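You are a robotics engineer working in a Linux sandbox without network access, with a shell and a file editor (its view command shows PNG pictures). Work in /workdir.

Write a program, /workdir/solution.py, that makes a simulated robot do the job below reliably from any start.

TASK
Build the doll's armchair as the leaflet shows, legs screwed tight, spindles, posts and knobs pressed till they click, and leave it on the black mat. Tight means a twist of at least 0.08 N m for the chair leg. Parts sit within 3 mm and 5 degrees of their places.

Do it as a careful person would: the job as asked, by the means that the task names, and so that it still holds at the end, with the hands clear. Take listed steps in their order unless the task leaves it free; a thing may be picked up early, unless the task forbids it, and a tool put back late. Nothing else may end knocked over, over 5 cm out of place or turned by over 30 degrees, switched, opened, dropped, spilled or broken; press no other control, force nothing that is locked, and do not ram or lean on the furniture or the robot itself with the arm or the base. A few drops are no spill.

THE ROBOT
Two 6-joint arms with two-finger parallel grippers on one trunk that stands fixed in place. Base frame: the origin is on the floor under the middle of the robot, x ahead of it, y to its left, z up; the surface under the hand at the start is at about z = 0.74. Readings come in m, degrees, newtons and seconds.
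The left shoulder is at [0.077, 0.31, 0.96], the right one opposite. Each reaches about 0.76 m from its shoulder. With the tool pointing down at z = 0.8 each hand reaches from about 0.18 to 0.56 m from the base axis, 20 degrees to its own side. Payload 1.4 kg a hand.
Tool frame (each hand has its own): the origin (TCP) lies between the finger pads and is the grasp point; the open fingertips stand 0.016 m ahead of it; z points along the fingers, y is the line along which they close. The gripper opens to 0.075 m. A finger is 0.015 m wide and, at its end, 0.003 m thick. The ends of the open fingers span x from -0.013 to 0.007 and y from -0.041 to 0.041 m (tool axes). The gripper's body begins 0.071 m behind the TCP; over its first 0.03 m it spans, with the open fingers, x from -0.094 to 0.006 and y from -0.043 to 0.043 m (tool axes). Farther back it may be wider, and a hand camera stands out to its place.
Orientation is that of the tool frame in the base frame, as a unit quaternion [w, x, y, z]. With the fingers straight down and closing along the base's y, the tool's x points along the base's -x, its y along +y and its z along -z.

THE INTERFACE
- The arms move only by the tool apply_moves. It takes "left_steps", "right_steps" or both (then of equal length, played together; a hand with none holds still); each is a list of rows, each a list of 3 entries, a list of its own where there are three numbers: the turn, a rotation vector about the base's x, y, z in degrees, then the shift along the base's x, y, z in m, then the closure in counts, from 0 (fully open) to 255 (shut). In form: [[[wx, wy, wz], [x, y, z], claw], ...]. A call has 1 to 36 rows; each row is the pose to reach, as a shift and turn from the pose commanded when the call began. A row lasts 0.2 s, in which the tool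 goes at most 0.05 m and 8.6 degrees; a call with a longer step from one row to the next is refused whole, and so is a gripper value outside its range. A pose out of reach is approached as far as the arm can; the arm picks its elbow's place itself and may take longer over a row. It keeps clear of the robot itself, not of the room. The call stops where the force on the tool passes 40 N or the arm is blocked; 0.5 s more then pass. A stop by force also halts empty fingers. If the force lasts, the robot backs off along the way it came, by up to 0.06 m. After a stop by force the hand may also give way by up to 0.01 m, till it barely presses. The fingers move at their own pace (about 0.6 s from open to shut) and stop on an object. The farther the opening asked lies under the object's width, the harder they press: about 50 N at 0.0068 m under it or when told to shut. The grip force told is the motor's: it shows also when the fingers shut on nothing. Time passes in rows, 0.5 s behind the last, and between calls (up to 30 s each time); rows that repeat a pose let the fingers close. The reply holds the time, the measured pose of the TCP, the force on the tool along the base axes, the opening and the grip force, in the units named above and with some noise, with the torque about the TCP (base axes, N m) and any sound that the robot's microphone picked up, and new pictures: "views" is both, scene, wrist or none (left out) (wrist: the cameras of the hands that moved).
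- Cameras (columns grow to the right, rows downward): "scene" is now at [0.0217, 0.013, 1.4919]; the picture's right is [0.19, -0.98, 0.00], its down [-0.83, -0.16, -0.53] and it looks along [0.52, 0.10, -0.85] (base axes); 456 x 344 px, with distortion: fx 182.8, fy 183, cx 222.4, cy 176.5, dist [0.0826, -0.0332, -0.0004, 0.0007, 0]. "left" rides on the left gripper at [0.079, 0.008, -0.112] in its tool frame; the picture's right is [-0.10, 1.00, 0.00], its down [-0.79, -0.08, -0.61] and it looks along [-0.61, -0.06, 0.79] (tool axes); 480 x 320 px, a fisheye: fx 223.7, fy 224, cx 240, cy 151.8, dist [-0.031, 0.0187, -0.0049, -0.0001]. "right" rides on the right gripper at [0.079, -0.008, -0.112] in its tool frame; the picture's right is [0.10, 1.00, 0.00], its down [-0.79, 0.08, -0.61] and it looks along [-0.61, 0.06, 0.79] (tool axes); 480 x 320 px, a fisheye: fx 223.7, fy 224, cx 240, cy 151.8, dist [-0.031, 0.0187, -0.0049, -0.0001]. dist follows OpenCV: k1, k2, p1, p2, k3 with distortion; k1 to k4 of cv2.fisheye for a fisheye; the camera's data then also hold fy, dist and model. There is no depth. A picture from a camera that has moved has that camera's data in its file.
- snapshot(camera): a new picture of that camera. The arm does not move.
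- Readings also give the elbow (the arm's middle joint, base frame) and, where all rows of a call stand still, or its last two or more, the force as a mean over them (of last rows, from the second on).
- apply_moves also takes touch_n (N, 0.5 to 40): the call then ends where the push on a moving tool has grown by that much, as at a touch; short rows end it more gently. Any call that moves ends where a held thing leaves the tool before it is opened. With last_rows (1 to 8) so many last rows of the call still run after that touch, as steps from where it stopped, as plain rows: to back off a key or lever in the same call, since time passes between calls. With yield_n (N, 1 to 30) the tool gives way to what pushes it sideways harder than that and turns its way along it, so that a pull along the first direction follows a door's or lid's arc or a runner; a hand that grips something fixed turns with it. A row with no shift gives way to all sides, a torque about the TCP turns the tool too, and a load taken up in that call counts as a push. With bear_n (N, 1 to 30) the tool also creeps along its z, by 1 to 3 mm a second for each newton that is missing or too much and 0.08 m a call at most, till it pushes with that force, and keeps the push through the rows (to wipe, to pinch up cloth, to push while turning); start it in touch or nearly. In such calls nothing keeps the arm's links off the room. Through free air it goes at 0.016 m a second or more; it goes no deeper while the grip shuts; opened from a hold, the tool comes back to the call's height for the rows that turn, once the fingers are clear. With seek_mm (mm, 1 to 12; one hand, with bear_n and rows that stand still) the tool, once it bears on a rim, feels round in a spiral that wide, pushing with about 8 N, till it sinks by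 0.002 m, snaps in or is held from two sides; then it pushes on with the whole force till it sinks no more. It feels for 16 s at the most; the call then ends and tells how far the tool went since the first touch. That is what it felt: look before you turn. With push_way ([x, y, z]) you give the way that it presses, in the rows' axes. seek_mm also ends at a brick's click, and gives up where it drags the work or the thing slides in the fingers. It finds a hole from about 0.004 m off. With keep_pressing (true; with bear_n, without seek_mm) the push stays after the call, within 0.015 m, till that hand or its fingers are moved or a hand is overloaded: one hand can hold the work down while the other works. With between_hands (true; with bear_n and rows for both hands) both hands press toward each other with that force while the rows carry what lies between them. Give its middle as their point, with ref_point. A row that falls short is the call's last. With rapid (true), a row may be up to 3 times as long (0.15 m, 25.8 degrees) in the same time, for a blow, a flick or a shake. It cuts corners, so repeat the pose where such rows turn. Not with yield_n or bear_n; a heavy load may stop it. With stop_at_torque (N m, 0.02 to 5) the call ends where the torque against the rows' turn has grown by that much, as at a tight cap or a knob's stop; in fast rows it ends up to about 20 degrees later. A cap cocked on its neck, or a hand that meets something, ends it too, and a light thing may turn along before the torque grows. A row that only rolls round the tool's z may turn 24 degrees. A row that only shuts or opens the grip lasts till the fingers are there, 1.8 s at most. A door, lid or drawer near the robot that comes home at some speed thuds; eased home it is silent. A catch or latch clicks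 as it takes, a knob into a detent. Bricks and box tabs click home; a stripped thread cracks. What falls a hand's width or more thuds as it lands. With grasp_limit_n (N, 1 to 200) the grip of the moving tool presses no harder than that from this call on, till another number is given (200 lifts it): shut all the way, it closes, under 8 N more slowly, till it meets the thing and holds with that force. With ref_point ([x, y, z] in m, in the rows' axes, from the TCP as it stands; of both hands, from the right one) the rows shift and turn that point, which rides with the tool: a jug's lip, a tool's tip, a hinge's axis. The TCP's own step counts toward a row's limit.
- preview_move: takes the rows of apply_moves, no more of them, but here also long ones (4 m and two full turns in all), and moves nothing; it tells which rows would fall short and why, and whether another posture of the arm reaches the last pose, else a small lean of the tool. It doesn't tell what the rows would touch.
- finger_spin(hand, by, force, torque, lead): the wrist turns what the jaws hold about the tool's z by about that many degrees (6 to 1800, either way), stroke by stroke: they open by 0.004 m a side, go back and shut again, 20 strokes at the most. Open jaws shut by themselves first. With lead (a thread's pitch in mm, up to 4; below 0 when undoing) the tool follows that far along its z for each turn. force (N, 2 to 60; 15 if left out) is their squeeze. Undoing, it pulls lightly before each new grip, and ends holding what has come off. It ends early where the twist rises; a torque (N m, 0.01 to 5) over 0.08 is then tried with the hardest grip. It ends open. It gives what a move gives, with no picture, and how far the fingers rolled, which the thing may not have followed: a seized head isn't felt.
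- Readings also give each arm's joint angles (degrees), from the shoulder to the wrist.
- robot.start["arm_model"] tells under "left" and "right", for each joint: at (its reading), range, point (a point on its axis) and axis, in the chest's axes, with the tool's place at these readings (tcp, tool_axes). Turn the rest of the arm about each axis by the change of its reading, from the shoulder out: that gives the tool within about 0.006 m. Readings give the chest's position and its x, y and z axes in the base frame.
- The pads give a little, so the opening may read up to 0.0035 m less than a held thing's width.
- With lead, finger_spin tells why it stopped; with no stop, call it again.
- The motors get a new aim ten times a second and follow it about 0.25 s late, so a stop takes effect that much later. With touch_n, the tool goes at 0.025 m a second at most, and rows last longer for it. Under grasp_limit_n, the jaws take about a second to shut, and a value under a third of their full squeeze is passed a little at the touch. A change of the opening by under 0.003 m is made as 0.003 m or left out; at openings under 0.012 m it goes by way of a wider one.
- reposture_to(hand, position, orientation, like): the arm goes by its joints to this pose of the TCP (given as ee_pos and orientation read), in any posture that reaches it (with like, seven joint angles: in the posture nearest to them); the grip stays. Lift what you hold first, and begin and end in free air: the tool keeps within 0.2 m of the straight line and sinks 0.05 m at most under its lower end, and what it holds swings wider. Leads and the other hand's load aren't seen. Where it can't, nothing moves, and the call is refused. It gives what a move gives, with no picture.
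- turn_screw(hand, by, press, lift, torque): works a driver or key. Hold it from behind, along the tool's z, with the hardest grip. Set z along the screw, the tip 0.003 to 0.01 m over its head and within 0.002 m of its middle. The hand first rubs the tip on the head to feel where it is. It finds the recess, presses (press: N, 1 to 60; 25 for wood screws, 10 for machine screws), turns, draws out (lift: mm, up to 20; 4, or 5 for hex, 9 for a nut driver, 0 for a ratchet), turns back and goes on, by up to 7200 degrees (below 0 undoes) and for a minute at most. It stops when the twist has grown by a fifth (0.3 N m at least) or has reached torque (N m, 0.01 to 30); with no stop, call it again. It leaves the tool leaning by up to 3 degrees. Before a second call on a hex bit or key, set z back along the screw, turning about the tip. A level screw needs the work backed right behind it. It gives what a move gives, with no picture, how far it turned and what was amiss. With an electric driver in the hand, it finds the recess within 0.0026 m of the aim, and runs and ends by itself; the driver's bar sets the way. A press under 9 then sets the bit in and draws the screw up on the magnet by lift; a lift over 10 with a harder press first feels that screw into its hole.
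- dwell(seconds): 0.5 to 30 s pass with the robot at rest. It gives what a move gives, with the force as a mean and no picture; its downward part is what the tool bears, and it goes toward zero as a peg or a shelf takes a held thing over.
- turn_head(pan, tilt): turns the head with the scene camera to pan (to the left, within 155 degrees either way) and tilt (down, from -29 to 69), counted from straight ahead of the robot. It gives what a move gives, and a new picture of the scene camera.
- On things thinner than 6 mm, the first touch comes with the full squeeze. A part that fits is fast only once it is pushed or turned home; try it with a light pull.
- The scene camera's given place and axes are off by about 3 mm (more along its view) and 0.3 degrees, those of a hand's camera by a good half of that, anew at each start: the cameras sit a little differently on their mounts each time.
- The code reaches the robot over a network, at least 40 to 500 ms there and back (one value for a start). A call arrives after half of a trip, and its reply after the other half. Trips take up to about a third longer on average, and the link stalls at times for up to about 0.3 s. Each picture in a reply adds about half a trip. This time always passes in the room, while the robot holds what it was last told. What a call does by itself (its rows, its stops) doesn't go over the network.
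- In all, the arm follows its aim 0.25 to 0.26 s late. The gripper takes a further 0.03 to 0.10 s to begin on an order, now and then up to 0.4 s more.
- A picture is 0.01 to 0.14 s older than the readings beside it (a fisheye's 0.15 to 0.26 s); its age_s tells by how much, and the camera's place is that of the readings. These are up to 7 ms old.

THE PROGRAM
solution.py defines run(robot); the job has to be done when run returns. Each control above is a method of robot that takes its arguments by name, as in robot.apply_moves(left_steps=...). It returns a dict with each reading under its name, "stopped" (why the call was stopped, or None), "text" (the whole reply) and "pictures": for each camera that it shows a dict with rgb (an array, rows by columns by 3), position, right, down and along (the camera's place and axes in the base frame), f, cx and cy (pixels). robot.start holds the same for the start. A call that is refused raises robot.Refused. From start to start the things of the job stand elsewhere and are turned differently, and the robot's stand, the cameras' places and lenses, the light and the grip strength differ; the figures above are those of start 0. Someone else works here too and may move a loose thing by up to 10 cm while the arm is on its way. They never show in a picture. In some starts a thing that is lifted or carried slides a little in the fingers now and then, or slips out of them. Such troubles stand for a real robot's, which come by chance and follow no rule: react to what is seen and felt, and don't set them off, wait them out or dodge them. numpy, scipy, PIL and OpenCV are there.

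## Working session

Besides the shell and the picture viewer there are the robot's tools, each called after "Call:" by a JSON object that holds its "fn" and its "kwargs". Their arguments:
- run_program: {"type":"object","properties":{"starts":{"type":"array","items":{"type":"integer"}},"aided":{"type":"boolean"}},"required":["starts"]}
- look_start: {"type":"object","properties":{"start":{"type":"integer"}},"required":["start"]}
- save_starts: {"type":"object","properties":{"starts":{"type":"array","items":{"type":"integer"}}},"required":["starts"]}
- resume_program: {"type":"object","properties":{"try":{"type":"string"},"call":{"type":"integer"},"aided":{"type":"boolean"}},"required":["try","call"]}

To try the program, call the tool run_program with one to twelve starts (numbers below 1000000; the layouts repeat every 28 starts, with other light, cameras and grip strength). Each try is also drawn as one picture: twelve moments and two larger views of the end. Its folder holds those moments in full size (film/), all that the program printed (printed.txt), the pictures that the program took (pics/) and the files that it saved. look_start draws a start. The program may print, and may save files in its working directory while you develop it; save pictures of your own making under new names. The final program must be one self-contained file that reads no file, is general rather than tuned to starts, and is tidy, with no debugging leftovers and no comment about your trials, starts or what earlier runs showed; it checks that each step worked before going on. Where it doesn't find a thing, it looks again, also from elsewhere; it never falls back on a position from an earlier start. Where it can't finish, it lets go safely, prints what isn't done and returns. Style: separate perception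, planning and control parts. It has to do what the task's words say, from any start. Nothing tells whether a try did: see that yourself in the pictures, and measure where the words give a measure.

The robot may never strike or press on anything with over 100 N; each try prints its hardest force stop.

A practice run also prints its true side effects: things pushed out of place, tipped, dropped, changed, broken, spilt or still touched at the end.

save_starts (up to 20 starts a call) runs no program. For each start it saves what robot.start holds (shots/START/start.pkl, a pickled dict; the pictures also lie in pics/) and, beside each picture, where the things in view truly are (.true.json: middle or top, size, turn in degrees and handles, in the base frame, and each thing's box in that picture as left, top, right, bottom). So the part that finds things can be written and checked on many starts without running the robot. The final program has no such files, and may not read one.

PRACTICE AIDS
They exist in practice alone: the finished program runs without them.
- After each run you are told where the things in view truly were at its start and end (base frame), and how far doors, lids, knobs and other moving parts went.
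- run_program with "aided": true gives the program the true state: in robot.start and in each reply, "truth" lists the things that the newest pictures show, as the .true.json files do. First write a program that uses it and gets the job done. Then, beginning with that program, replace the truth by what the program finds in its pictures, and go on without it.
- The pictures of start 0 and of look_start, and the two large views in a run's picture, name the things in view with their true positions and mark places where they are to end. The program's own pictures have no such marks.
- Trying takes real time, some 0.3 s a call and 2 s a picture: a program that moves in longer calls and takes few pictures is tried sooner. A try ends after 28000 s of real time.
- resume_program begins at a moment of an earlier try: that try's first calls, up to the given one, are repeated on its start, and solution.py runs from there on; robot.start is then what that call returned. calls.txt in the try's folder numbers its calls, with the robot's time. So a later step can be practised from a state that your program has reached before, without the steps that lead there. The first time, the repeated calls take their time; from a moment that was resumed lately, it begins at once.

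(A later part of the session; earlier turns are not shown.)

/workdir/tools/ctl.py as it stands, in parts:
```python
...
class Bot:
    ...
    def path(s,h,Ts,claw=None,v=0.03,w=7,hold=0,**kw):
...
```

View /workdir/runs/023_start165/film.png

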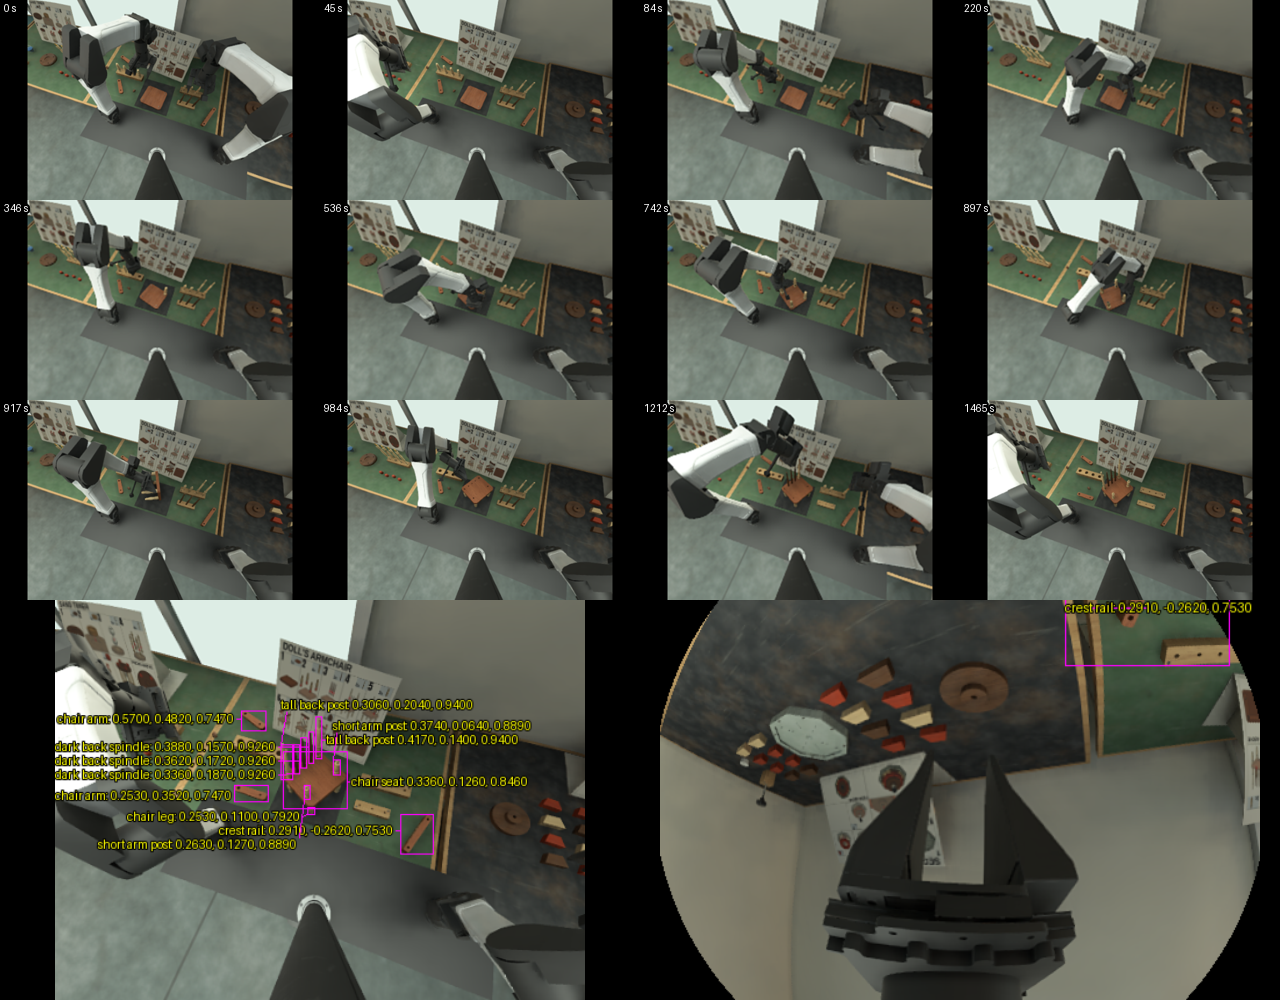

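View /workdir/runs/023_start173/film.png

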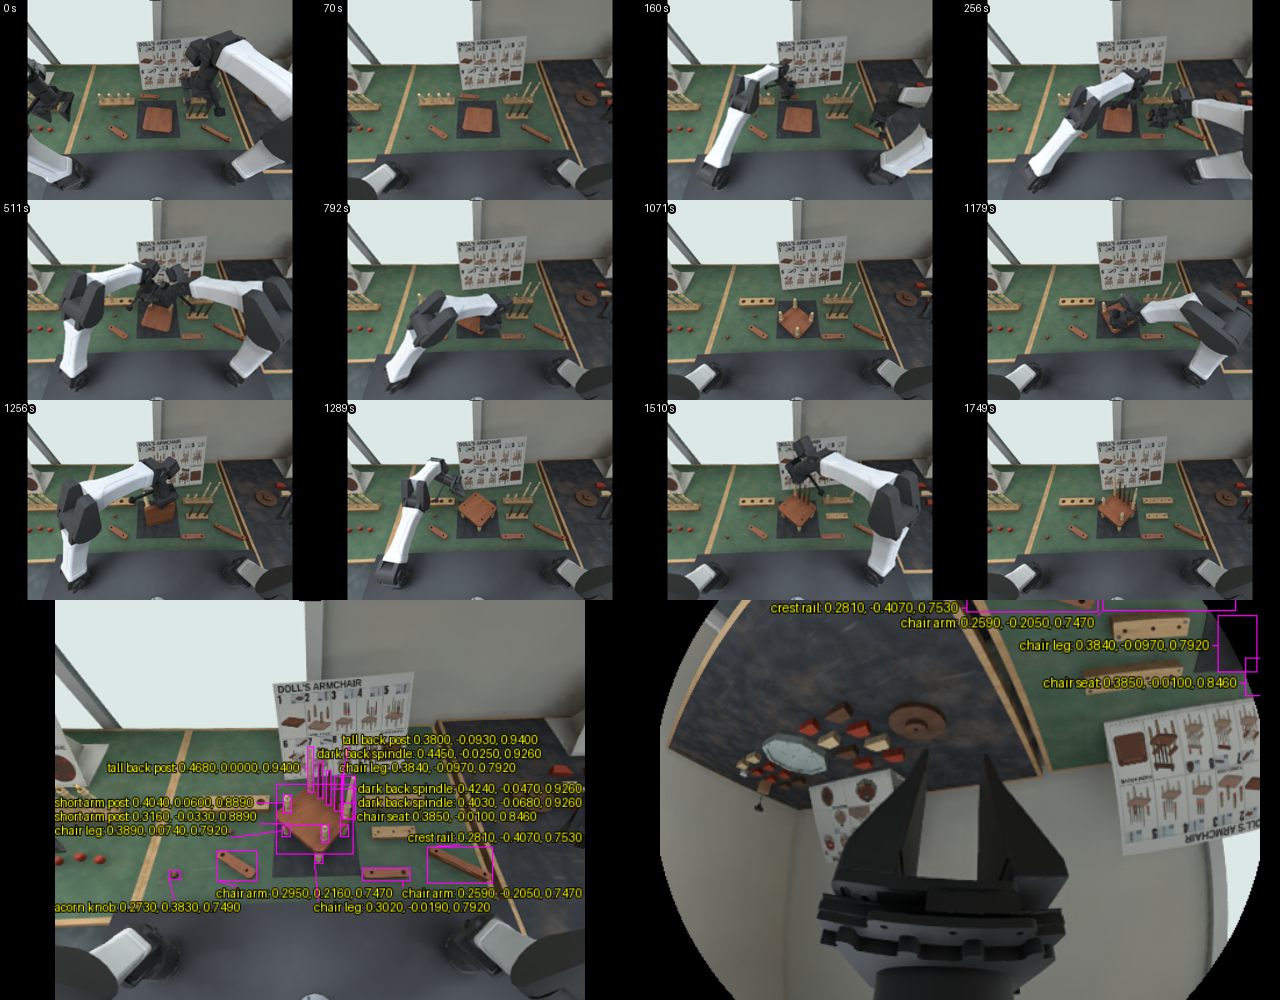

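```bash
cd /workdir; cat src/e_planning.py | sed -n 30,200p; cat src/g_control.py
```

```text
    middles = probes[:, np.r_[probes[0, :, :3].argmin(0), probes[0, :, :3].argmax(0)], :3].mean(1)
    radius = (np.linalg.norm(probes[0, :, :3] - middles[0], axis=-1) + probes[0, :, 3]).max()
    for thing in obstacles:
        near = np.flatnonzero(thing.clearance(middles) < radius + enough)
        if len(near):
            least[near] = np.minimum(least[near], (thing.clearance(probes[near, :, :3]) - probes[near, :, 3]).min(1))
    return least


class Space:
    """The room that one hand has to move in, at some opening and with what it holds.

    Unless others are given, the other hand counts where it is now. With bare, the load is left out.
    """

    def __init__(self, world, hand, width=None, ignoring=(), others=None, bare=False):
        self.hand, self.pedestal = hand, world.pedestal
        width = hand.width if width is None else width
        load = world.assembly(hand.held) if hand.held else []
        things = world.surroundings() + (world.other(hand).things if others is None else others)
        self.floor = [world.mat, world.border]
        self.obstacles = [thing for thing in things if thing not in [*load, *ignoring, *self.floor, world.bench, world.pedestal]]
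        self.obstacles += [Thing("neighbours", NEIGHBOURS, np.eye(4), parent=world.station),
                           Thing("pedestal", PEDESTAL, shift(SELF_MARGIN))]
        fingers, housing, camera = (np.vstack([carry_probes(thing.local, thing.probes) for thing in things])
                                    for things in np.split(np.array(hand.body(None, hand.q, width)[:4]), (2, 3)))
        for group in (fingers, housing, camera):
            group[:, 3] += 0.03 * np.maximum(np.linalg.norm(group[:, :3], axis=1) - 0.02, 0)
        self.groups = [fingers, housing, camera] + [carry_probes(inverse(hand.T) @ part.T, part.probes) for part in load if not bare]

    def clearance(self, q, tools=None):
        """The clearance at each of a stack of joint vectors. The fingers may come nearer to the bench than the rest.

        The robot keeps its distance from its pedestal by where it reads the hand to be, so that counts as well.
        """
        frames = self.hand.linkage.links(q)
        tools = frames[-1] @ self.hand.error_at(q) if tools is None else tools
        stacks = [carry_probes(tools, group) for group in self.groups]
        stacks += [carry_probes(frames[joint] @ place, shapes[0].probes[:-16:6]) for joint, place, shapes in LINKS[1:]]
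        over_bench = [clearance(stack, self.floor) for stack in stacks]
        over_bench[0] += 0.005 * (over_bench[0] > -0.0005)
        on_upper_arm = carry_probes(inverse(frames[1]) @ tools, self.groups[2])
        own = clearance(on_upper_arm, [Thing("link", LINKS[0][2], np.eye(4))], 0.03 + 2 * SELF_MARGIN) - 2 * SELF_MARGIN
        as_read = [clearance(carry_probes(frames[-1], group), [self.pedestal], 0.07) - margin - self.hand.wariness
                   for group, margin in zip(self.groups, PEDESTAL_MARGINS)]
        return np.min(over_bench + as_read + [own] + [clearance(stack, self.obstacles) for stack in stacks], axis=0)

    def clearance_at(self, tools):
        """The clearance at each of a stack of true tool poses; negative where the arm cannot get there."""
        def of_batch(some):
            q = self.hand.joints_for(some)
            return np.where(leeway(q) > 1, self.clearance(np.nan_to_num(q), some), -1.0)

        return in_batches(of_batch, tools)

    def withdrawal(self, T):
        """A pose straight back from T, in the plane of the pads, where the hand is well clear; None if there is none."""
        distances, angles = np.arange(0, 0.091, 0.0075), np.radians(vec(0, 25, 50, 75, -25))
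        ways = T @ np.array([[shift(d * math.sin(a), 0, -d * math.cos(a)) for d in distances] for a in angles])
        room = self.clearance_at(ways.reshape(-1, 4, 4)).reshape(ways.shape[:2])
        free = np.minimum.accumulate(room[:, 1:], axis=1) > np.clip(room[0, 0] - 0.001, -0.003, 0.002)
        merit = np.minimum(room, ROUTE_MARGIN)[:, 1:] - 0.05 * np.abs(distances[1:] - 0.05) - 0.002 * np.abs(angles)[:, None]
        return ways[:, 1:][free][merit[free].argmax()] if free.any() else None

    def passes(self, a, b, room_a, room_b):
        """Whether the straight way between two joint vectors is free. Near its ends it may be as tight as they are."""
        span = length(np.radians(b - a) * JOINT_LEVERS)
        share = np.linspace(0, 1, int(span / 0.012) + 3)[1:-1]
        needed = np.minimum(ROUTE_MARGIN, np.minimum(room_a + 0.1 * span * share, room_b + 0.1 * span * (1 - share))) - 0.002
        return all((self.clearance(a + np.outer(share[i::3], b - a)) > needed[i::3]).all() for i in range(min(3, len(share))))

    def waypoints(self, start, goal, count):
        """Postures above and around the straight way."""
        random = np.random.default_rng(count)
        share = np.clip(random.uniform(-0.3, 1.3, (count, 1)), 0, 1)
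        tools = self.hand.linkage.tool(start + share * (goal - start) + random.normal(0, 1, (count, 6)) * count / 25)
        tools[:, :3, 3] += random.uniform((-0.1, -0.06, 0), (0.03, 0.06, 0.3), (count, 3)) * random.uniform(0.2, 1, (count, 1))
        q = self.hand.linkage.joints(tools)
        q[:, 3:] = np.clip(q[:, 3:], JOINT_LIMITS[3:, 0] + 6, JOINT_LIMITS[3:, 1] - 6)
        return q[leeway(q) > 4]

    def blocked_near(self, end, room, nodes):
        """For each of some joint vectors, whether the straight way to it from an end of a route is blocked right at that end."""
        spans, steps = np.linalg.norm(np.radians(nodes - end) * JOINT_LEVERS, axis=1), (0.012, 0.03, 0.06)
        return np.any([self.clearance(end + np.minimum(step / spans, 1)[:, None] * (nodes - end))
                       < min(ROUTE_MARGIN, room + 0.1 * step) - 0.002 for step in steps], axis=0)

    def route(self, goal):
        """Joint vectors that lead to the goal on free straight ways."""
        ends = np.array([self.hand.q, goal])
        end_room = self.clearance(ends)
        if self.passes(*ends, *end_room):
            return [goal]
        for count in (100, 400):
            vias = self.waypoints(*ends, count)
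            room = self.clearance(vias)
            nodes, room = np.vstack([ends, vias[room > ROUTE_MARGIN]]), np.r_[end_room, room[room > ROUTE_MARGIN]]
            cost = np.linalg.norm(np.radians(nodes[:, None] - nodes) * JOINT_LEVERS, axis=-1) + 0.02
            cost += 0.5 * (np.maximum(1.0 - origin(self.hand.linkage.tool(nodes))[:, 2], 0) + 4 * (0.03 - room))
            cost[0, 2:][self.blocked_near(ends[0], room[0], nodes[2:])] = np.inf
            cost[2:, 1][self.blocked_near(ends[1], room[1], nodes[2:])] = np.inf
            cost[0, 1], free = np.inf, set()
            for _ in range(count // 2):
                way = cheapest_way(cost, 0, 1)
                if way is None:
                    break
                for a, b in zip(way, way[1:]):
                    if (a, b) not in free and not self.passes(nodes[a], nodes[b], room[a], room[b]):
                        cost[a, b] = np.inf
                        cost[:, b] += 0.03 * (b != 1)
                        cost[a] += 0.03 * (a != 0)
                        break
                    free.add((a, b))
                else:
                    return list(nodes[way[1:]])
        raise NoWay(f"no free way for the {self.hand.side} hand")


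def straight_way(hand, poses):
    """Joint vectors that take a hand on straight lines through some poses; None if that is out of its reach."""
    tools = []
    for start, end in zip([hand.T, *poses], poses):
        distance, angle = gap(start, end)
        count = int(max(distance / 0.015, angle / 5)) + 1
        tools += [blend(start, end, (i + 1) / count) for i in range(count)]
    corners = hand.joints_for(np.array(tools))
    within = leeway(corners) >= -3
    return np.clip(corners[within], *JOINT_LIMITS.T) if within[-1] and (~within).sum() <= 2 else None


def cheapest_way(cost, start, goal):
    total, before = dijkstra(np.where(np.isfinite(cost), cost, 0), indices=start, return_predecessors=True)
    if not np.isfinite(total[goal]):
        return None
    way = [goal]
    while way[0] != start:
        way.insert(0, before[way[0]])
    return way


# ======================================================================================
# Control: driving soft joints with friction to true poses.
# ======================================================================================

STIFFNESS = np.radians(vec(80, 80, 80, 10, 10, 10))
FRICTION = vec(0.35, 0.55, 0.75, 0.65, 0.6, 0.55)
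FULL_OPENING = 0.075
FULL_SQUEEZE = 200


def claw_for(width):
    return int(np.interp(width, (0, 0.019, 0.0461, FULL_OPENING), (255, 190, 100, 0)))


def wind_up(linkage, q, force, point):
    """How many degrees the joints must be aimed past their place to exert a force at a point given in the tool's axes."""
    lever = linkage.tool(q)[:3, :3] @ point
    return linkage.jacobian(q).T @ np.r_[np.cross(lever, force), force] / STIFFNESS


class Servo:
    """Keeps track of what one arm was told, and aims its joints past their places by what friction takes."""

    def __init__(self, hand):
        self.hand, self.claw, self.trail = hand, 0, []
        self.squeeze, self.settings = FULL_SQUEEZE, {}
        self.bias, self.friction = np.zeros(6), FRICTION.copy()
        self.forget()

    def load(self, q):
        """The wind-up for the force that the hand is to exert."""
        return np.zeros(6) if self.push is None else wind_up(self.hand.linkage, q, *self.push)

    def aims(self, path):
        """Joint aims for a path of joint vectors."""
        q, lag, out = self.hand.q, self.aim - self.hand.q - self.load(self.hand.q), []
        for step in path:
            lag = np.clip(lag + 5 * (step - q), self.bias - self.friction, self.bias + self.friction)
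            out.append(step + lag + self.load(step))
            q = step
        return out

    def correction(self, goal, joints):
        """An aim that brings the chosen joints to the goal and leaves the others stuck."""
        q = self.hand.q
        way = np.sign(goal - q) * joints
        lag = self.aim - q - self.load(q) - self.bias
        lag = np.where(way == 0, lag, way * np.maximum(way * lag, 0.8 * self.friction))
        return q + (goal - q) * joints + lag + self.bias + self.load(q)

    def learn(self, way):
        """After a free move: how far the joints that moved this way stayed behind their aims."""
        lag = self.aim - self.hand.q - self.load(self.hand.q)
        miss = (lag - self.bias - way * self.friction) * np.abs(way)
        if not self.sure:
            self.aim = self.sent = self.aim - miss
            self.sure = bool(np.abs(way).sum() >= 4)
        elif np.abs(miss).max() < 2:
            self.bias += 0.15 * miss
            self.friction = np.clip(self.friction + 0.08 * miss * way, 0.5 * FRICTION, 2 * FRICTION)

    def forget(self, reached=None):
        """The robot changed the aim by itself: to where the arm is, or to the last of so many rows that were in reach."""
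        self.aim = self.sent = self.hand.q + self.bias if reached is None or self.push is None else self.trail[reached]
        self.queue, self.push, self.sure = [], None, False

    def enqueue(self, aims):
        self.queue += [(np.clip(aim, JOINT_LIMITS[:, 0] + 0.5, JOINT_LIMITS[:, 1] - 0.5), self.claw) for aim in aims]
        self.aim = self.queue[-1][0]

    def rows(self):
        """Rows for as much of the queue as one call takes."""
        base = last = self.hand.linkage.tool(self.sent)
        rows, self.trail = [], [self.sent]
        while self.queue and len(rows) < 36:
            aim, claw = self.queue[0]
            T = self.hand.linkage.tool(aim)
            rotvec = rotvec_of(T[:3, :3] @ base[:3, :3].T)
            if length(rotvec) > 150:
                break
            if gap(last, T)[0] > 0.048 or length(rotvec - (rows[-1][0] if rows else 0)) > 8.4:
                self.queue.insert(0, ((self.sent + aim) / 2, claw))
                continue
            rows.append([rotvec.tolist(), (origin(T) - origin(base)).tolist(), claw])
            self.sent, last = self.queue.pop(0)[0], T
            self.trail.append(self.sent)
        return rows


def paced(hand, corners, step):
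    """Joint vectors along straight ways through the corners, about step metres or a row's turn apart, easing in and out."""
    corners = np.vstack([hand.q, *corners])
    tools = hand.linkage.tool(corners)
    spans = np.maximum(np.linalg.norm(np.radians(np.diff(corners, axis=0)) * JOINT_LEVERS, axis=1) / step,
                       [gap(*pair)[1] / 7.3 + 1e-6 for pair in zip(tools, tools[1:])])
    marks = np.r_[0, np.cumsum(spans)]
    count = math.ceil(marks[-1]) + 2
    lengths = np.minimum(1, np.minimum(np.arange(count) + 1, count - np.arange(count)) / 3)
    along = np.cumsum(lengths) / lengths.sum() * marks[-1]
    return list(np.stack([np.interp(along, marks, column) for column in corners.T], 1))


class Rig:
    """The robot's controls, in terms of true poses."""

    def __init__(self, robot, world):
        self.robot, self.world = robot, world
        self.servos = {hand: Servo(hand) for hand in world.hands}
        self.clicked = False

    def call(self, control, **arguments):
        try:
            reply = getattr(self.robot, control)(**arguments)
        except self.robot.Refused as refusal:
            for servo in self.servos.values():
                servo.forget()
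            raise Stuck(f"{control} was refused: {refusal}") from refusal
        if "left_ee_pos" in reply:
            for hand in self.world.hands:
                hand.read(reply)
        self.clicked |= "click" in reply["text"] or "snap" in reply["text"].replace("snapshot", "")
        return reply

    def play(self, hand, aims, later=False):
        """Send joint aims, now or along with the next ones. Tells why the robot stopped, if it did."""
        servo = self.servos[hand]
        servo.enqueue(aims)
        while servo.queue and not later:
            reply = self.call("apply_moves", **{hand.side + "_steps": servo.rows()}, **servo.settings)
            servo.settings = {}
            if reply["stopped"]:
                servo.forget()
                return reply["stopped"]
            if short := re.search(r"out of reach.*?row (\d+).*", reply["text"]):
                servo.forget(int(short[1]) - 1)
                hand.wariness += 0.005 * ("robot's body" in short[0])
                return short[0]
        return None

    def sweep(self, hand, corners, step, free=True):
        path, servo = paced(hand, corners, step), self.servos[hand]
        stopped = self.play(hand, servo.aims(path))
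        if free and not stopped:
            last = path[-1] - path[max(len(path) - 4, 0)]
            servo.learn(np.sign(last) * (np.abs(last) > 0.5))
        return stopped

    def glide(self, hand, *poses, step=0.012, free=True):
        """Move the tool on straight lines through these poses."""
        corners = straight_way(hand, poses)
        if corners is None:
            raise Stuck(f"a straight move is out of the {hand.side} hand's reach")
        return self.sweep(hand, corners, step, free)

    def travel(self, hand, T, step=0.04):
        """Take the tool to a pose by a free way."""
        goal = hand.joints_for(T)
        if leeway(goal) < 0:
            raise Stuck(f"a pose is out of the {hand.side} hand's reach")
        stopped = self.sweep(hand, Space(self.world, hand).route(goal), step)
        miss = length(np.radians(goal - hand.q) * JOINT_LEVERS)
        if stopped or miss < 0.012:
            return stopped
        if miss > 0.025:
            self.servos[hand].forget()
        return self.sweep(hand, [goal], step)

    def settle(self, hand, T, points=((0, 0, 0.01),), within=0.0006, slack=0.002, tries=5):
        """Nudge the joints until points of the tool are level with where this pose has them, and about as high."""
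        servo = self.servos[hand]
        for _ in range(tries):
            miss = carry(T, points) - carry(hand.T, points)
            if np.abs(miss[:, :2]).max() < within and np.abs(miss[:, 2]).max() < slack and gap(T, hand.T)[1] < 1.0:
                return True
            goal = hand.joints_for(T)
            if leeway(goal) < 0:
                return False
            joints = np.abs(np.radians(goal - hand.q)) * JOINT_LEVERS > within / 3
            if self.play(hand, [servo.correction(goal, joints)] * 2):
                return False
        return False

    def exert(self, hand, force=None, point=None, rows=2, later=False):
        """Wind the joints up so that the hand exerts a force at a point that rides with it; with no force, relax."""
        servo = self.servos[hand]
        relaxed = servo.aim - servo.load(hand.q)
        if force is None:
            relaxed = np.clip(relaxed, hand.q + servo.bias - servo.friction, hand.q + servo.bias + servo.friction)
        servo.push = None if force is None else (vec(force), carry(inverse(hand.T), point))
        return self.play(hand, list(np.linspace(servo.aim, relaxed + servo.load(hand.q), rows + 1)[1:]), later)

    def push(self, hand, force, point):
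        """Build up a force and take it off again within one call, since a call must not end with the arm far behind its aim."""
        servo, relaxed = self.servos[hand], self.servos[hand].aim
        self.exert(hand, force, point, rows=20, later=True)
        stopped = self.play(hand, [servo.aim] * 3 + list(np.linspace(servo.aim, relaxed, 11)[1:]))
        servo.push = None
        return stopped

    @staticmethod
    def aim_for(hand, force, point):
        """The pose at which a hand is aimed while it exerts a force at a point."""
        return hand.linkage.tool(hand.q + wind_up(hand.linkage, hand.q, force, carry(inverse(hand.T), point))) @ hand.error_at(hand.q)

    def set_opening(self, hand, width, later=False):
        servo = self.servos[hand]
        servo.claw = claw_for(width)
        return self.play(hand, [servo.aim] * 2, later)

    def shut(self, hand, squeeze=FULL_SQUEEZE, later=False):
        servo = self.servos[hand]
        if squeeze != servo.squeeze:
            servo.squeeze, servo.settings = squeeze, {"grasp_limit_n": squeeze}
        return self.set_opening(hand, 0.0, later)

    def pictures(self, *cameras):
        return {name: self.call("snapshot", camera=name)["pictures"][name] for name in cameras}
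```

```bash
cd /workdir; sed -n 1,330p src/f_grasping.py
```

```text
# ======================================================================================
# Planning: how to hold each part, where to set it down for a new grip, and where to look from.
# ======================================================================================

BACK_OFF = 0.048
LIFT = 0.035
FINGER_GAP = 0.009
RELEASE_GAP = 0.005
REGRIP_COST = 3.0
AWKWARD = 1.0
GOOD_ENOUGH = 0.25


class Grip(NamedTuple):
    """The tool's pose on a part. A grip that is not square to the part serves only to move it to a better place."""
    pose: np.ndarray
    width: float
    cost: float
    square: bool = True


class Site(NamedTuple):
    """Where a part is taken or left: its pose, how far it must rise to be free, and the fingers' gap to it."""
    pose: np.ndarray
    lift: float
    gap: float = FINGER_GAP
    cost: float = 0.0


class Move(NamedTuple):
    """One carry. The poses are the part's, turned about its axis to suit the grip."""
    hand: Hand
    grip: Grip
    source: Site
    target: Site
    last: bool


def grip_on(point, width, cost, lean, bearing=0, pad=(-2, 0, 4)):
    """The tool, leaning from a part's -z towards a bearing, with a point of its pads at a point of the part."""
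    return Grip(tool_pose(millimetres(point), bearing, lean) @ pose(-millimetres(pad)), width / 1000, cost)


def rod_grips(name, *holds):
    """Grips round a turned part. A hold is a height, a cost and some leans; the steep leans are for a part that lies."""
    shape, grips = SHAPES[name][0], []
    for height, cost, leans in holds:
        radius = 1000 * shape.radius_at(height / 1000)
        for lean in leans:
            pad = (-1, 0, 18 - radius if abs(lean) >= 60 else 4)
            grips.append(grip_on((0, 0, height), 2 * radius, cost + (abs(lean - 10) / 50) ** 2, lean, pad=pad))
    housing = Thing("housing", HOUSING, np.eye(4))
    return [grip for grip in grips if housing.clearance(carry(inverse(grip.pose), shape.probes[:, :3])).min() > 0.008]


def board_grips(points, width, bearings, leans):
    """Grips across a board, with the fingertips just above its underside."""
    return [grip_on((x, y, 2.5 + 16 * math.cos(math.radians(lean)) + 5 * math.sin(math.radians(abs(lean)))), width,
                    cost + (abs(lean - 10) / 50) ** 2, lean, bearing, pad=(0, 0, 0))
            for x, y, cost in points for lean in leans for bearing in bearings]


GRIPS = {"leg": rod_grips("leg", (56, 0, (0, 15, 30, 45, 60, 90, -90))),
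         "spindle": rod_grips("spindle", (118, 0, (-20, 10, 20, 30, 40, 50, 60)), (60, 0.3, (70, 90, -90))),
         "tall post": rod_grips("tall post", (132, 0, (-20, 10, 20, 30, 40, 50, 60)), (85, 0.3, (70, 90, -90))),
         "short post": rod_grips("short post", (64, 0, (-20, 10, 20, 30, 40, 50, 60)), (38, 0.3, (70, 90, -90))),
         "arm": board_grips([(-8, 0, 0), (-28, 0, 1), (22, 0, 1), (-48, 0, 2), (48, 0, 2)], 28, (0, 180), (-20, 0, 20, 30, 37, 43, 49)),
         "crest": board_grips([(0, 0, 0)] + mirrored([(0, 30, 1), (0, 62, 2)]), 20, (90,), (-20, 0, 20, 30, 40, 49, 60)),
         "knob": [grip_on((0, 0, 10.5), 19, ((abs(lean) - 50) / 50) ** 2, lean, pad=(-1, 0, 11 if abs(lean) <= 60 else 8.5))
                  for lean in (30, 45, 60, 75, 90, 105, 120, -60, -75, -90, -105)]}
SPINS = {name: turns(2, np.arange(0, 360, SYMMETRY[name] or 15)) for name in SHAPES}


def strain(hand, q):
    """How awkward a posture is; infinite if the arm cannot take it. Postures in which there has just been trouble count as awkward."""
    free = leeway(q)
    awkward = 3 / np.maximum(free, 1) + 0.15 * (q[..., 5] / 90) ** 2 + 0.3 * (q[..., 4] / 70) ** 2
    for shunned in hand.shunned:
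        awkward += np.exp(-((q - shunned) ** 2).sum(-1) / 15 ** 2)
    return np.where(free > 2, awkward, np.inf)


def tightness(room):
    return np.where(room > 0.001, 0.004 / np.maximum(room, 0.001), np.inf)


def stations(tools, lift):
    """For tool poses at a site: those, the poses backed off along the fingers, and the lifted ones."""
    return np.array([tools, tools @ shift(z=-BACK_OFF / 2), tools @ shift(z=-BACK_OFF), shift(z=lift / 2) @ tools, shift(z=lift) @ tools])


def posture_cost(hand, q):
    """What the postures at the stations of a site cost. At the site itself, the joints need room for corrections."""
    return strain(hand, q).max(0) + (5 / leeway(q[0]).clip(1)) ** 2


def rough_cost(hand, tools, lift):
    """About what it costs to take or leave a part with these tool poses if nothing is in the way."""
    lowest = carry(tools, millimetres([(98, 0, -100), (-94, 0, -63), (0, 43, -63), (0, -43, -63), (0, 0, 14)]))[..., 2].min(-1)
    cost = np.full(len(tools), np.inf)
    on = lowest > TABLE
    cost[on] = posture_cost(hand, hand.rough_joints(stations(tools[on], lift)[::2])) + tightness(0.03)
    return cost


def best_hold(world, part, hand, grip, site):
    """The cost of holding a part like this at a site, and the site with the turn of the part and the gap that suit best."""
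    poses = site.pose @ SPINS[part.name]
    poses, best = poses[np.isfinite(rough_cost(hand, poses @ grip.pose, site.lift))], (np.inf, site)
    tools = stations(poses @ grip.pose, site.lift)
    rough = posture_cost(hand, hand.joints_for(tools)) + tightness(0.03) if len(poses) else []
    for gap, extra in ((site.gap, 0), (0.45 * site.gap, 1.0)):
        if len(poses) and best[0] > rough.min() + extra:
            space = Space(world, hand, grip.width + 2 * gap, world.assembly(part), others=[], bare=True)
            room = space.clearance_at(tools.reshape(-1, 4, 4)).reshape(tools.shape[:2]).min(0)
            cost = rough + extra + tightness(room) - tightness(0.03)
            best = min(best, (cost.min(), site._replace(pose=poses[cost.argmin()], gap=gap)), key=lambda hold: hold[0])
    return best


def resting_places(world, part):
    """Free places on the bench where a part may be set down, in all its turns: the handiest ones, and some near where it is."""
    shape, sites = part.shapes[0], []
    things = [thing for thing in world.surroundings() if thing not in (part, world.mat, world.bench, world.border)]
    spots = vec([(x, y, TABLE + 0.01) for x in np.arange(0.255, 0.6, 0.035) for y in np.arange(-0.42, 0.43, 0.035)])
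    off_mat = np.abs(carry(inverse(world.station.T), spots)[:, :2]).max(1) - MAT_SIDE / 2
    spots = spots[world.on_bench(spots, max(shape.radius + 0.02, 0.06)) & (np.abs(off_mat) > min(shape.radius, 0.02))]
    room = np.min([np.linalg.norm(spots[:, None, :2] - carry(thing.T, thing.probes[:, :3])[:, :2], axis=-1).min(1)
                   for thing in things], axis=0) - shape.radius
    costs = 0.02 / np.maximum(room + 0.03, 0.001) + np.abs(spots[:, 0] - 0.35) + np.abs(np.abs(spots[:, 1]) - 0.15)
    for i in np.union1d(np.argsort(costs)[:28], np.argsort(costs + 10 * np.linalg.norm(spots - part.middle, axis=1))[:8]):
        for rest in RESTS[part.name][:3 if part.name in ("leg", "knob") else 1]:
            for yaw in np.arange(0, 360, 360 if upright_turning(part, rest) else 30):
                sites.append(Site(shift(*spots[i, :2], world.floor_at(spots[i])) @ turn(z=yaw) @ rest, LIFT, cost=costs[i]))
    room = clearance(carry_probes(np.array([site.pose for site in sites]), part.probes), things)
    return [site for site, free in zip(sites, room) if free > 0.018]


def pinched_widths(part, tools):
    """For each of some tool poses, how far the jaws must be open to take a part between their pads."""
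    balls = carry_probes(inverse(tools) @ part.T, part.probes)
    return 2 * ((np.abs(balls[..., 1]) + balls[..., 3]) * (np.abs(balls[..., 0] + 0.004) < 0.013)).max(1)


def askew_grips(world, hand, part):
    """The freest grips from above on a part that lies hemmed in, whichever way it points."""
    size, along = np.ptp(part.probes[:, :3], axis=0).max(), part.T[:3, :3] @ part.lengthwise
    points = [part.middle + share * size * along for share in ((-0.25, 0, 0.25) if size > 0.05 else (0,))]
    attitudes = list(itertools.product(range(-150, 151, 10), (-30, -20, -10, 0, 5, 10, 15, 20, 25, 35, 45), (0, 5, -5, 10, -10)))
    tools = np.array([tool_pose(point, bearing, lean) @ turn(x=aslant) @ shift(-0.002)
                      for point in points for bearing, lean, aslant in attitudes])
    tips = millimetres(mirrored([(5, 18, 16), (-5, 18, 16)]))
    rise = world.floor_at(part.middle) + 0.002 - carry(tools, tips)[..., 2].min(1)
    tools[:, :3, 3] += tools[:, :3, 2] * (rise / tools[:, 2, 2])[:, None]
    widths = in_batches(lambda some: pinched_widths(part, some), tools)
    shallow = np.maximum(carry(inverse(tools), part.middle[None])[:, 0, 2] - 0.010, 0)
    risks = 10 * np.abs(tools[:, 2, 1]) + (shallow / 0.0015) ** 2
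    cost = np.where(widths < 0.048, rough_cost(hand, tools, LIFT) + risks, np.inf)
    order, total = np.argsort(cost)[:np.isfinite(cost).sum()], np.full(len(tools), np.inf)
    if not len(order):
        return []
    space = Space(world, hand, np.median(widths[order]) + FINGER_GAP, [part], others=[], bare=True)
    for some in batches(order):
        if cost[some[0]] + tightness(0.03) > np.sort(total)[3]:
            break
        total[some] = cost[some] + tightness(np.min([space.clearance_at(poses) for poses in stations(tools[some], LIFT)[::2]], axis=0))
    return [Grip(inverse(part.T) @ tools[i], widths[i], 4 + 2 * risks[i], False) for i in np.argsort(total)[:4] if np.isfinite(total[i])]


class Holds:
    """What it costs to hold a part in each way at some sites, the first being where it is. Guesses are made exact as needed."""

    def __init__(self, world, part):
        self.world, self.part, held = world, part, part.state == "held"
        self.options = [(part.parent, part.grip._replace(pose=inverse(part.local), cost=0))] if held else []
        self.options += [(hand, grip) for hand in world.hands for grip in GRIPS[part.name]]
        if part.state == "loose":
            self.options += [(hand, grip) for hand in world.hands for grip in askew_grips(world, hand, part)]
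        self.sites, self.costs, self.exact = [], np.zeros((len(self.options), 0)), {}
        self.add([Site(part.T, LIFT)])
        if held:
            self.costs[0, 0], self.costs[1:, 0], self.exact[0, 0] = -1, np.inf, self.sites[0]

    def add(self, sites):
        """Take up more sites. Gives their numbers."""
        poses = np.array([site.pose for site in sites])[:, None] @ SPINS[self.part.name]
        guesses = [rough_cost(hand, (poses @ grip.pose).reshape(-1, 4, 4), sites[0].lift).reshape(len(sites), -1).min(1)
                   + grip.cost / 2 + GOOD_ENOUGH for hand, grip in self.options]
        self.sites, self.costs = self.sites + sites, np.hstack([self.costs, guesses])
        return np.arange(len(self.sites))[-len(sites):]

    def are_exact(self, *entries):
        """Whether the costs of these pairs of option and site are exact. If not, one more of them is made so."""
        for option, site in entries:
            if (option, site) not in self.exact:
                cost, self.exact[option, site] = best_hold(self.world, self.part, *self.options[option], self.sites[site])
                self.costs[option, site] = cost + self.options[option][1].cost / 2
                return False
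        return True

    def move(self, option, site, last):
        return Move(*self.options[option], self.exact[option, 0], self.exact[option, site], last)

    def direct(self, *sites):
        """The least cost of keeping one grip at these sites, and that option."""
        while True:
            total = self.costs[:, sites].sum(1)
            if not np.isfinite(total.min()) or self.are_exact(*[(total.argmin(), site) for site in sites]):
                return total.min(), total.argmin()

    def detour(self, places, target=None, limit=np.inf):
        """The best carry to a place from which a new grip leads on, to a target if one is given; None if that costs over a limit."""
        distances = [length(origin(place.pose) - self.part.position) for place in places]
        risks = np.outer([1 if grip.square else 20 for _, grip in self.options], distances)
        extra, places = vec([place.cost for place in places]), self.add(places)
        while True:
            there = self.costs[:, :1] + self.costs[:, places] + risks
            onward = self.costs[:, places] + (0 if target is None else self.costs[:, [target]])
            total = there.min(0) + np.minimum(onward.min(0), 30 + extra) + extra
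            best = total.argmin()
            first, second = there[:, best].argmin(), onward[:, best].argmin()
            if total[best] >= limit:
                return None
            if self.are_exact((first, 0), *[(second, target)] * (target is not None), (first, places[best]), (second, places[best])):
                return self.move(first, places[best], False)


def plan_carry(world, part, target):
    """The first carry on the best way to a site: straight there, or by a place for a new grip. A held part keeps its grip."""
    holds = Holds(world, part)
    target = holds.add([target])[0]
    holds.costs[[not grip.square for _, grip in holds.options], target] = np.inf
    cost, option = holds.direct(0, target)
    if cost > REGRIP_COST + 2 and np.isfinite(holds.direct(target)[0]):
        if move := holds.detour(resting_places(world, part), target, cost - REGRIP_COST):
            return move
    if np.isfinite(cost):
        return holds.move(option, target, True)
    if part.state == "held":
        return Move(part.parent, part.grip, Site(part.T, LIFT), Site(part.taken_from, LIFT), False)
    raise Stuck(f"no way to bring the {part.name} to its place", part)


def plan_clearing(world, part):
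    """A carry to a better place for a loose part that the built chair would make hard to get at; None if that is of no use."""
    holds, later = Holds(world, part), world.foreseen()
    if part.state != "held" and not Holds(later, part).direct(0)[0] > holds.direct(0)[0] + 1.5:
        return None
    later.parts += [other for other in world.parts if other not in later.parts]
    move = holds.detour([place for place in resting_places(later, part) if length(origin(place.pose) - world.station.position) > 0.22])
    ends = np.outer((-0.05, 0.05), part.lengthwise)
    return move if move and np.abs(carry(move.target.pose, ends) - carry(part.T, ends)).max() > 0.015 else None


def viewpoint(world, hand, point, others=None, distance=0.2, across=None, part=None):
    """A free tool pose from which a hand's camera sees a point, or a part that is there; if a direction is given, from across that."""
    tools, costs = [], []
    for bearing, elevation, aside, reach in itertools.product(range(-120, 121, 15), (20, 35, 50, 65, 80), (-25, 0, 25), (0.85, 1.1, 1.4)):
        T = tool_pose((0, 0, 0), bearing + aside, max(72 - elevation, 2))
        sight = tool_pose((0, 0, 0), bearing, 90 - elevation)[:3, 2]
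        tools.append(pose(point - distance * reach * sight - carry(T, origin(hand.camera.local))) @ T)
        alike = 0 if across is None else math.cos(math.radians(bearing - heading(across))) ** 2
        costs.append(2 * reach + 1.5 * alike + abs(elevation - 40) / 50 + abs(aside) / 200)
    tools = np.array(tools)
    q = hand.rough_joints(tools)
    costs += strain(hand, q) + np.maximum(45 - np.nan_to_num(q[:, 2]), 0) / 15 + 0.3 * np.linalg.norm(origin(tools) - hand.position, axis=1)
    costs[origin(tools)[:, 2] < TABLE + 0.055] = np.inf
    space = Space(world, hand, others=others)
    hiding = [thing for thing in space.obstacles if part not in thing.lineage() and thing.clearance(point[None])[0] > 0.001]
    around, best, most = point + np.outer(np.linspace(-0.005, 0.009, 5), (0, 0, 1)), None, 0
    for some in np.array_split(np.argsort(costs), 25):
        some = some[np.isfinite(costs[some])]
        for T in tools[some][space.clearance_at(tools[some]) > 0.02] if len(some) else []:
            count = in_sight(origin(T @ hand.camera.local), around, hiding).sum()
            if count == len(around):
                return T
            if count > most:
                best, most = T, count
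    return best


def plan_strokes(world, leg):
    """The hand, the grip and the widest range of turns in which a leg on its stud can be turned."""
    angles, plans = np.arange(0, 360, 5), []
    for hand, grip in itertools.product(world.hands, GRIPS["leg"][:4]):
        tools = leg.T @ turns(2, angles) @ grip.pose
        q = hand.rough_joints(np.array([tools, tools @ shift(z=-0.02)]))
        free = (leeway(q) > 4).all(0) & (np.abs(q[0, :, 4]) < 65) & (q[0, :, 2] > 44)
        space = Space(world, hand, grip.width + 2 * FINGER_GAP, [leg], others=[], bare=True)
        free[free] = space.clearance_at(tools[free]) > 0.012
        for first in np.flatnonzero(free & ~np.roll(free, 1)):
            span = angles[np.roll(free, -first).argmin() - 1]
            used = min(span, 170)
            plans.append((used / (1 + grip.cost), hand, grip, angles[first] + (span + used) / 2, used))
    for _, hand, grip, first, span in sorted(plans, key=lambda plan: -plan[0]):
        angles = [angle for angle in np.arange(first, first - span - 1, -5)
                  if leeway(hand.joints_for(leg.T @ turn(z=angle) @ grip.pose)) > 3]
        runs = np.split(angles, np.flatnonzero(np.diff(angles) < -5) + 1)
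        run = max(runs, key=len)
        if len(run) > max(4, span / 10):
            return hand, grip, run[0], run[0] - run[-1]
    raise Stuck("no room to turn a leg")


# ======================================================================================
# Planning: turning the chair over. By a leg it is laid on its side; by the seat's edge it is stood up.
# ======================================================================================

CHAIR_MIDDLE = millimetres(0, 0, -20)
CHAIR_WEIGHT = 3.3
HOVER = 0.015
FORK_OPENING = 0.04
SIDES = (0, 90, 180, 270)


# Ways to hold the chair by a leg: the height on the leg, how far out on the pads, the lean, and the torque that the pads bear.
LEG_HOLDS = [(54, 4, lean, 0.14) for lean in (-60, -45, 45, 60)] + [(14, 9, lean, 0.22) for lean in (-45, -30, 40, 50)]


class Turnover(NamedTuple):
    """A carry of the chair along a path of its poses. If it is stood up, it ends on two feet, tipped by some degrees."""
    cost: float
    hand: Hand
    grip: Grip
    path: np.ndarray
    tipped: float = 0.0
```

```bash
cd /workdir; ls runs/023_start176/pics | grep png | awk -F_ '$1>=760 && $1<=810' | tr '\n' ' '; python3 -c "
import cv2,numpy as np
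d='runs/023_start176/pics/'
names=['810_left','811_right','850_left','851_right','911_left','912_right','919_right','925_right','928_right','930_right','940_left','941_right']
a=[cv2.imread(d+n+'.png')[::-1,::-1].copy() for n in names]
for n,i in zip(names,a): cv2.putText(i,n,(5,20),0,0.6,(0,255,255),1)
cv2.imwrite('view/a.png',np.vstack([np.hstack(a[i:i+3]) for i in range(0,12,3)]))"
```

```text
766_left.png 767_right.png 777_left.png 778_right.png 785_left.png 786_right.png 798_left.png 799_right.png 810_left.png 
```

View /workdir/view/a.png

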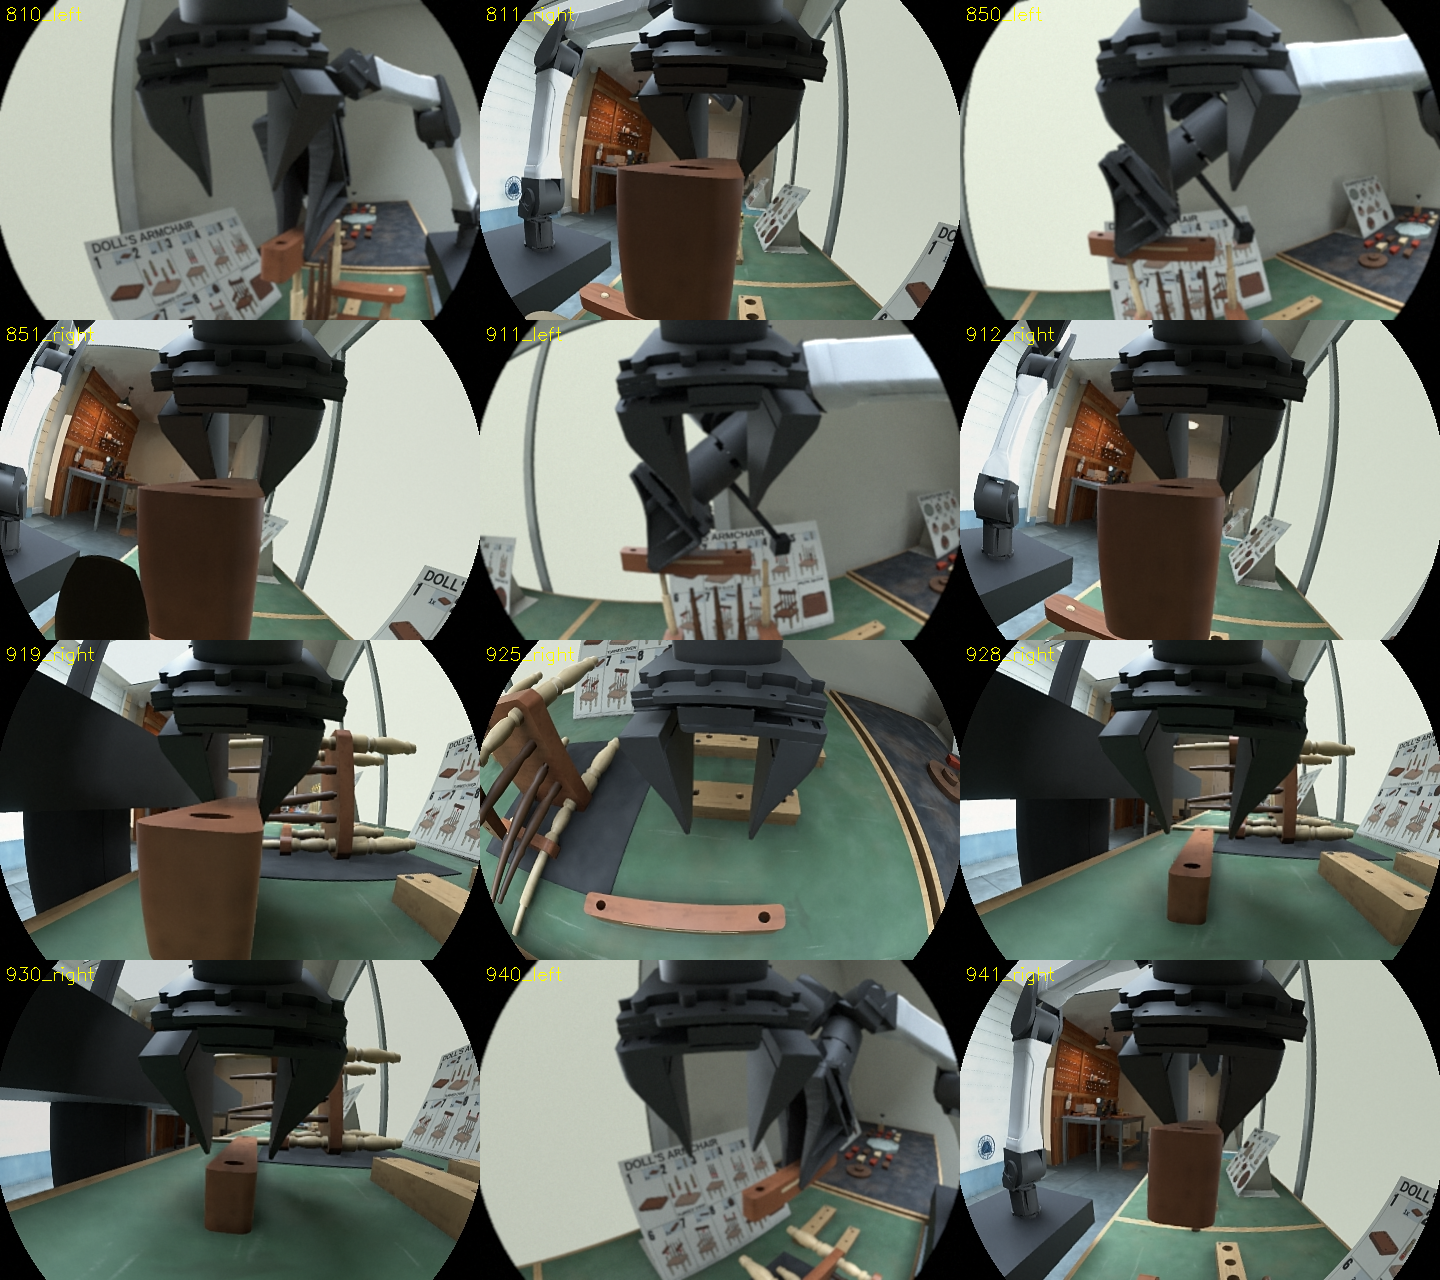

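```bash
cd /workdir; ls runs/023_start176/pics | grep png | awk -F_ '$1>=730 && $1<=770' | tr '\n' ' '; python3 -c "
import cv2,numpy as np,glob,os
d='runs/023_start176/pics/'
names=[os.path.basename(f)[:-4] for f in sorted(glob.glob(d+'7[4-9]*.png'))][-12:]
a=[cv2.imread(d+n+'.png')[::-1,::-1].copy() for n in names]
for n,i in zip(names,a): cv2.putText(i,n,(5,20),0,0.6,(0,255,255),1)
cv2.imwrite('view/a.png',np.vstack([np.hstack(a[i:i+3]) for i in range(0,12,3)]))"
```

```text
730_right.png 736_left.png 737_right.png 740_right.png 742_right.png 751_left.png 752_right.png 755_left.png 756_right.png 766_left.png 767_right.png 
```

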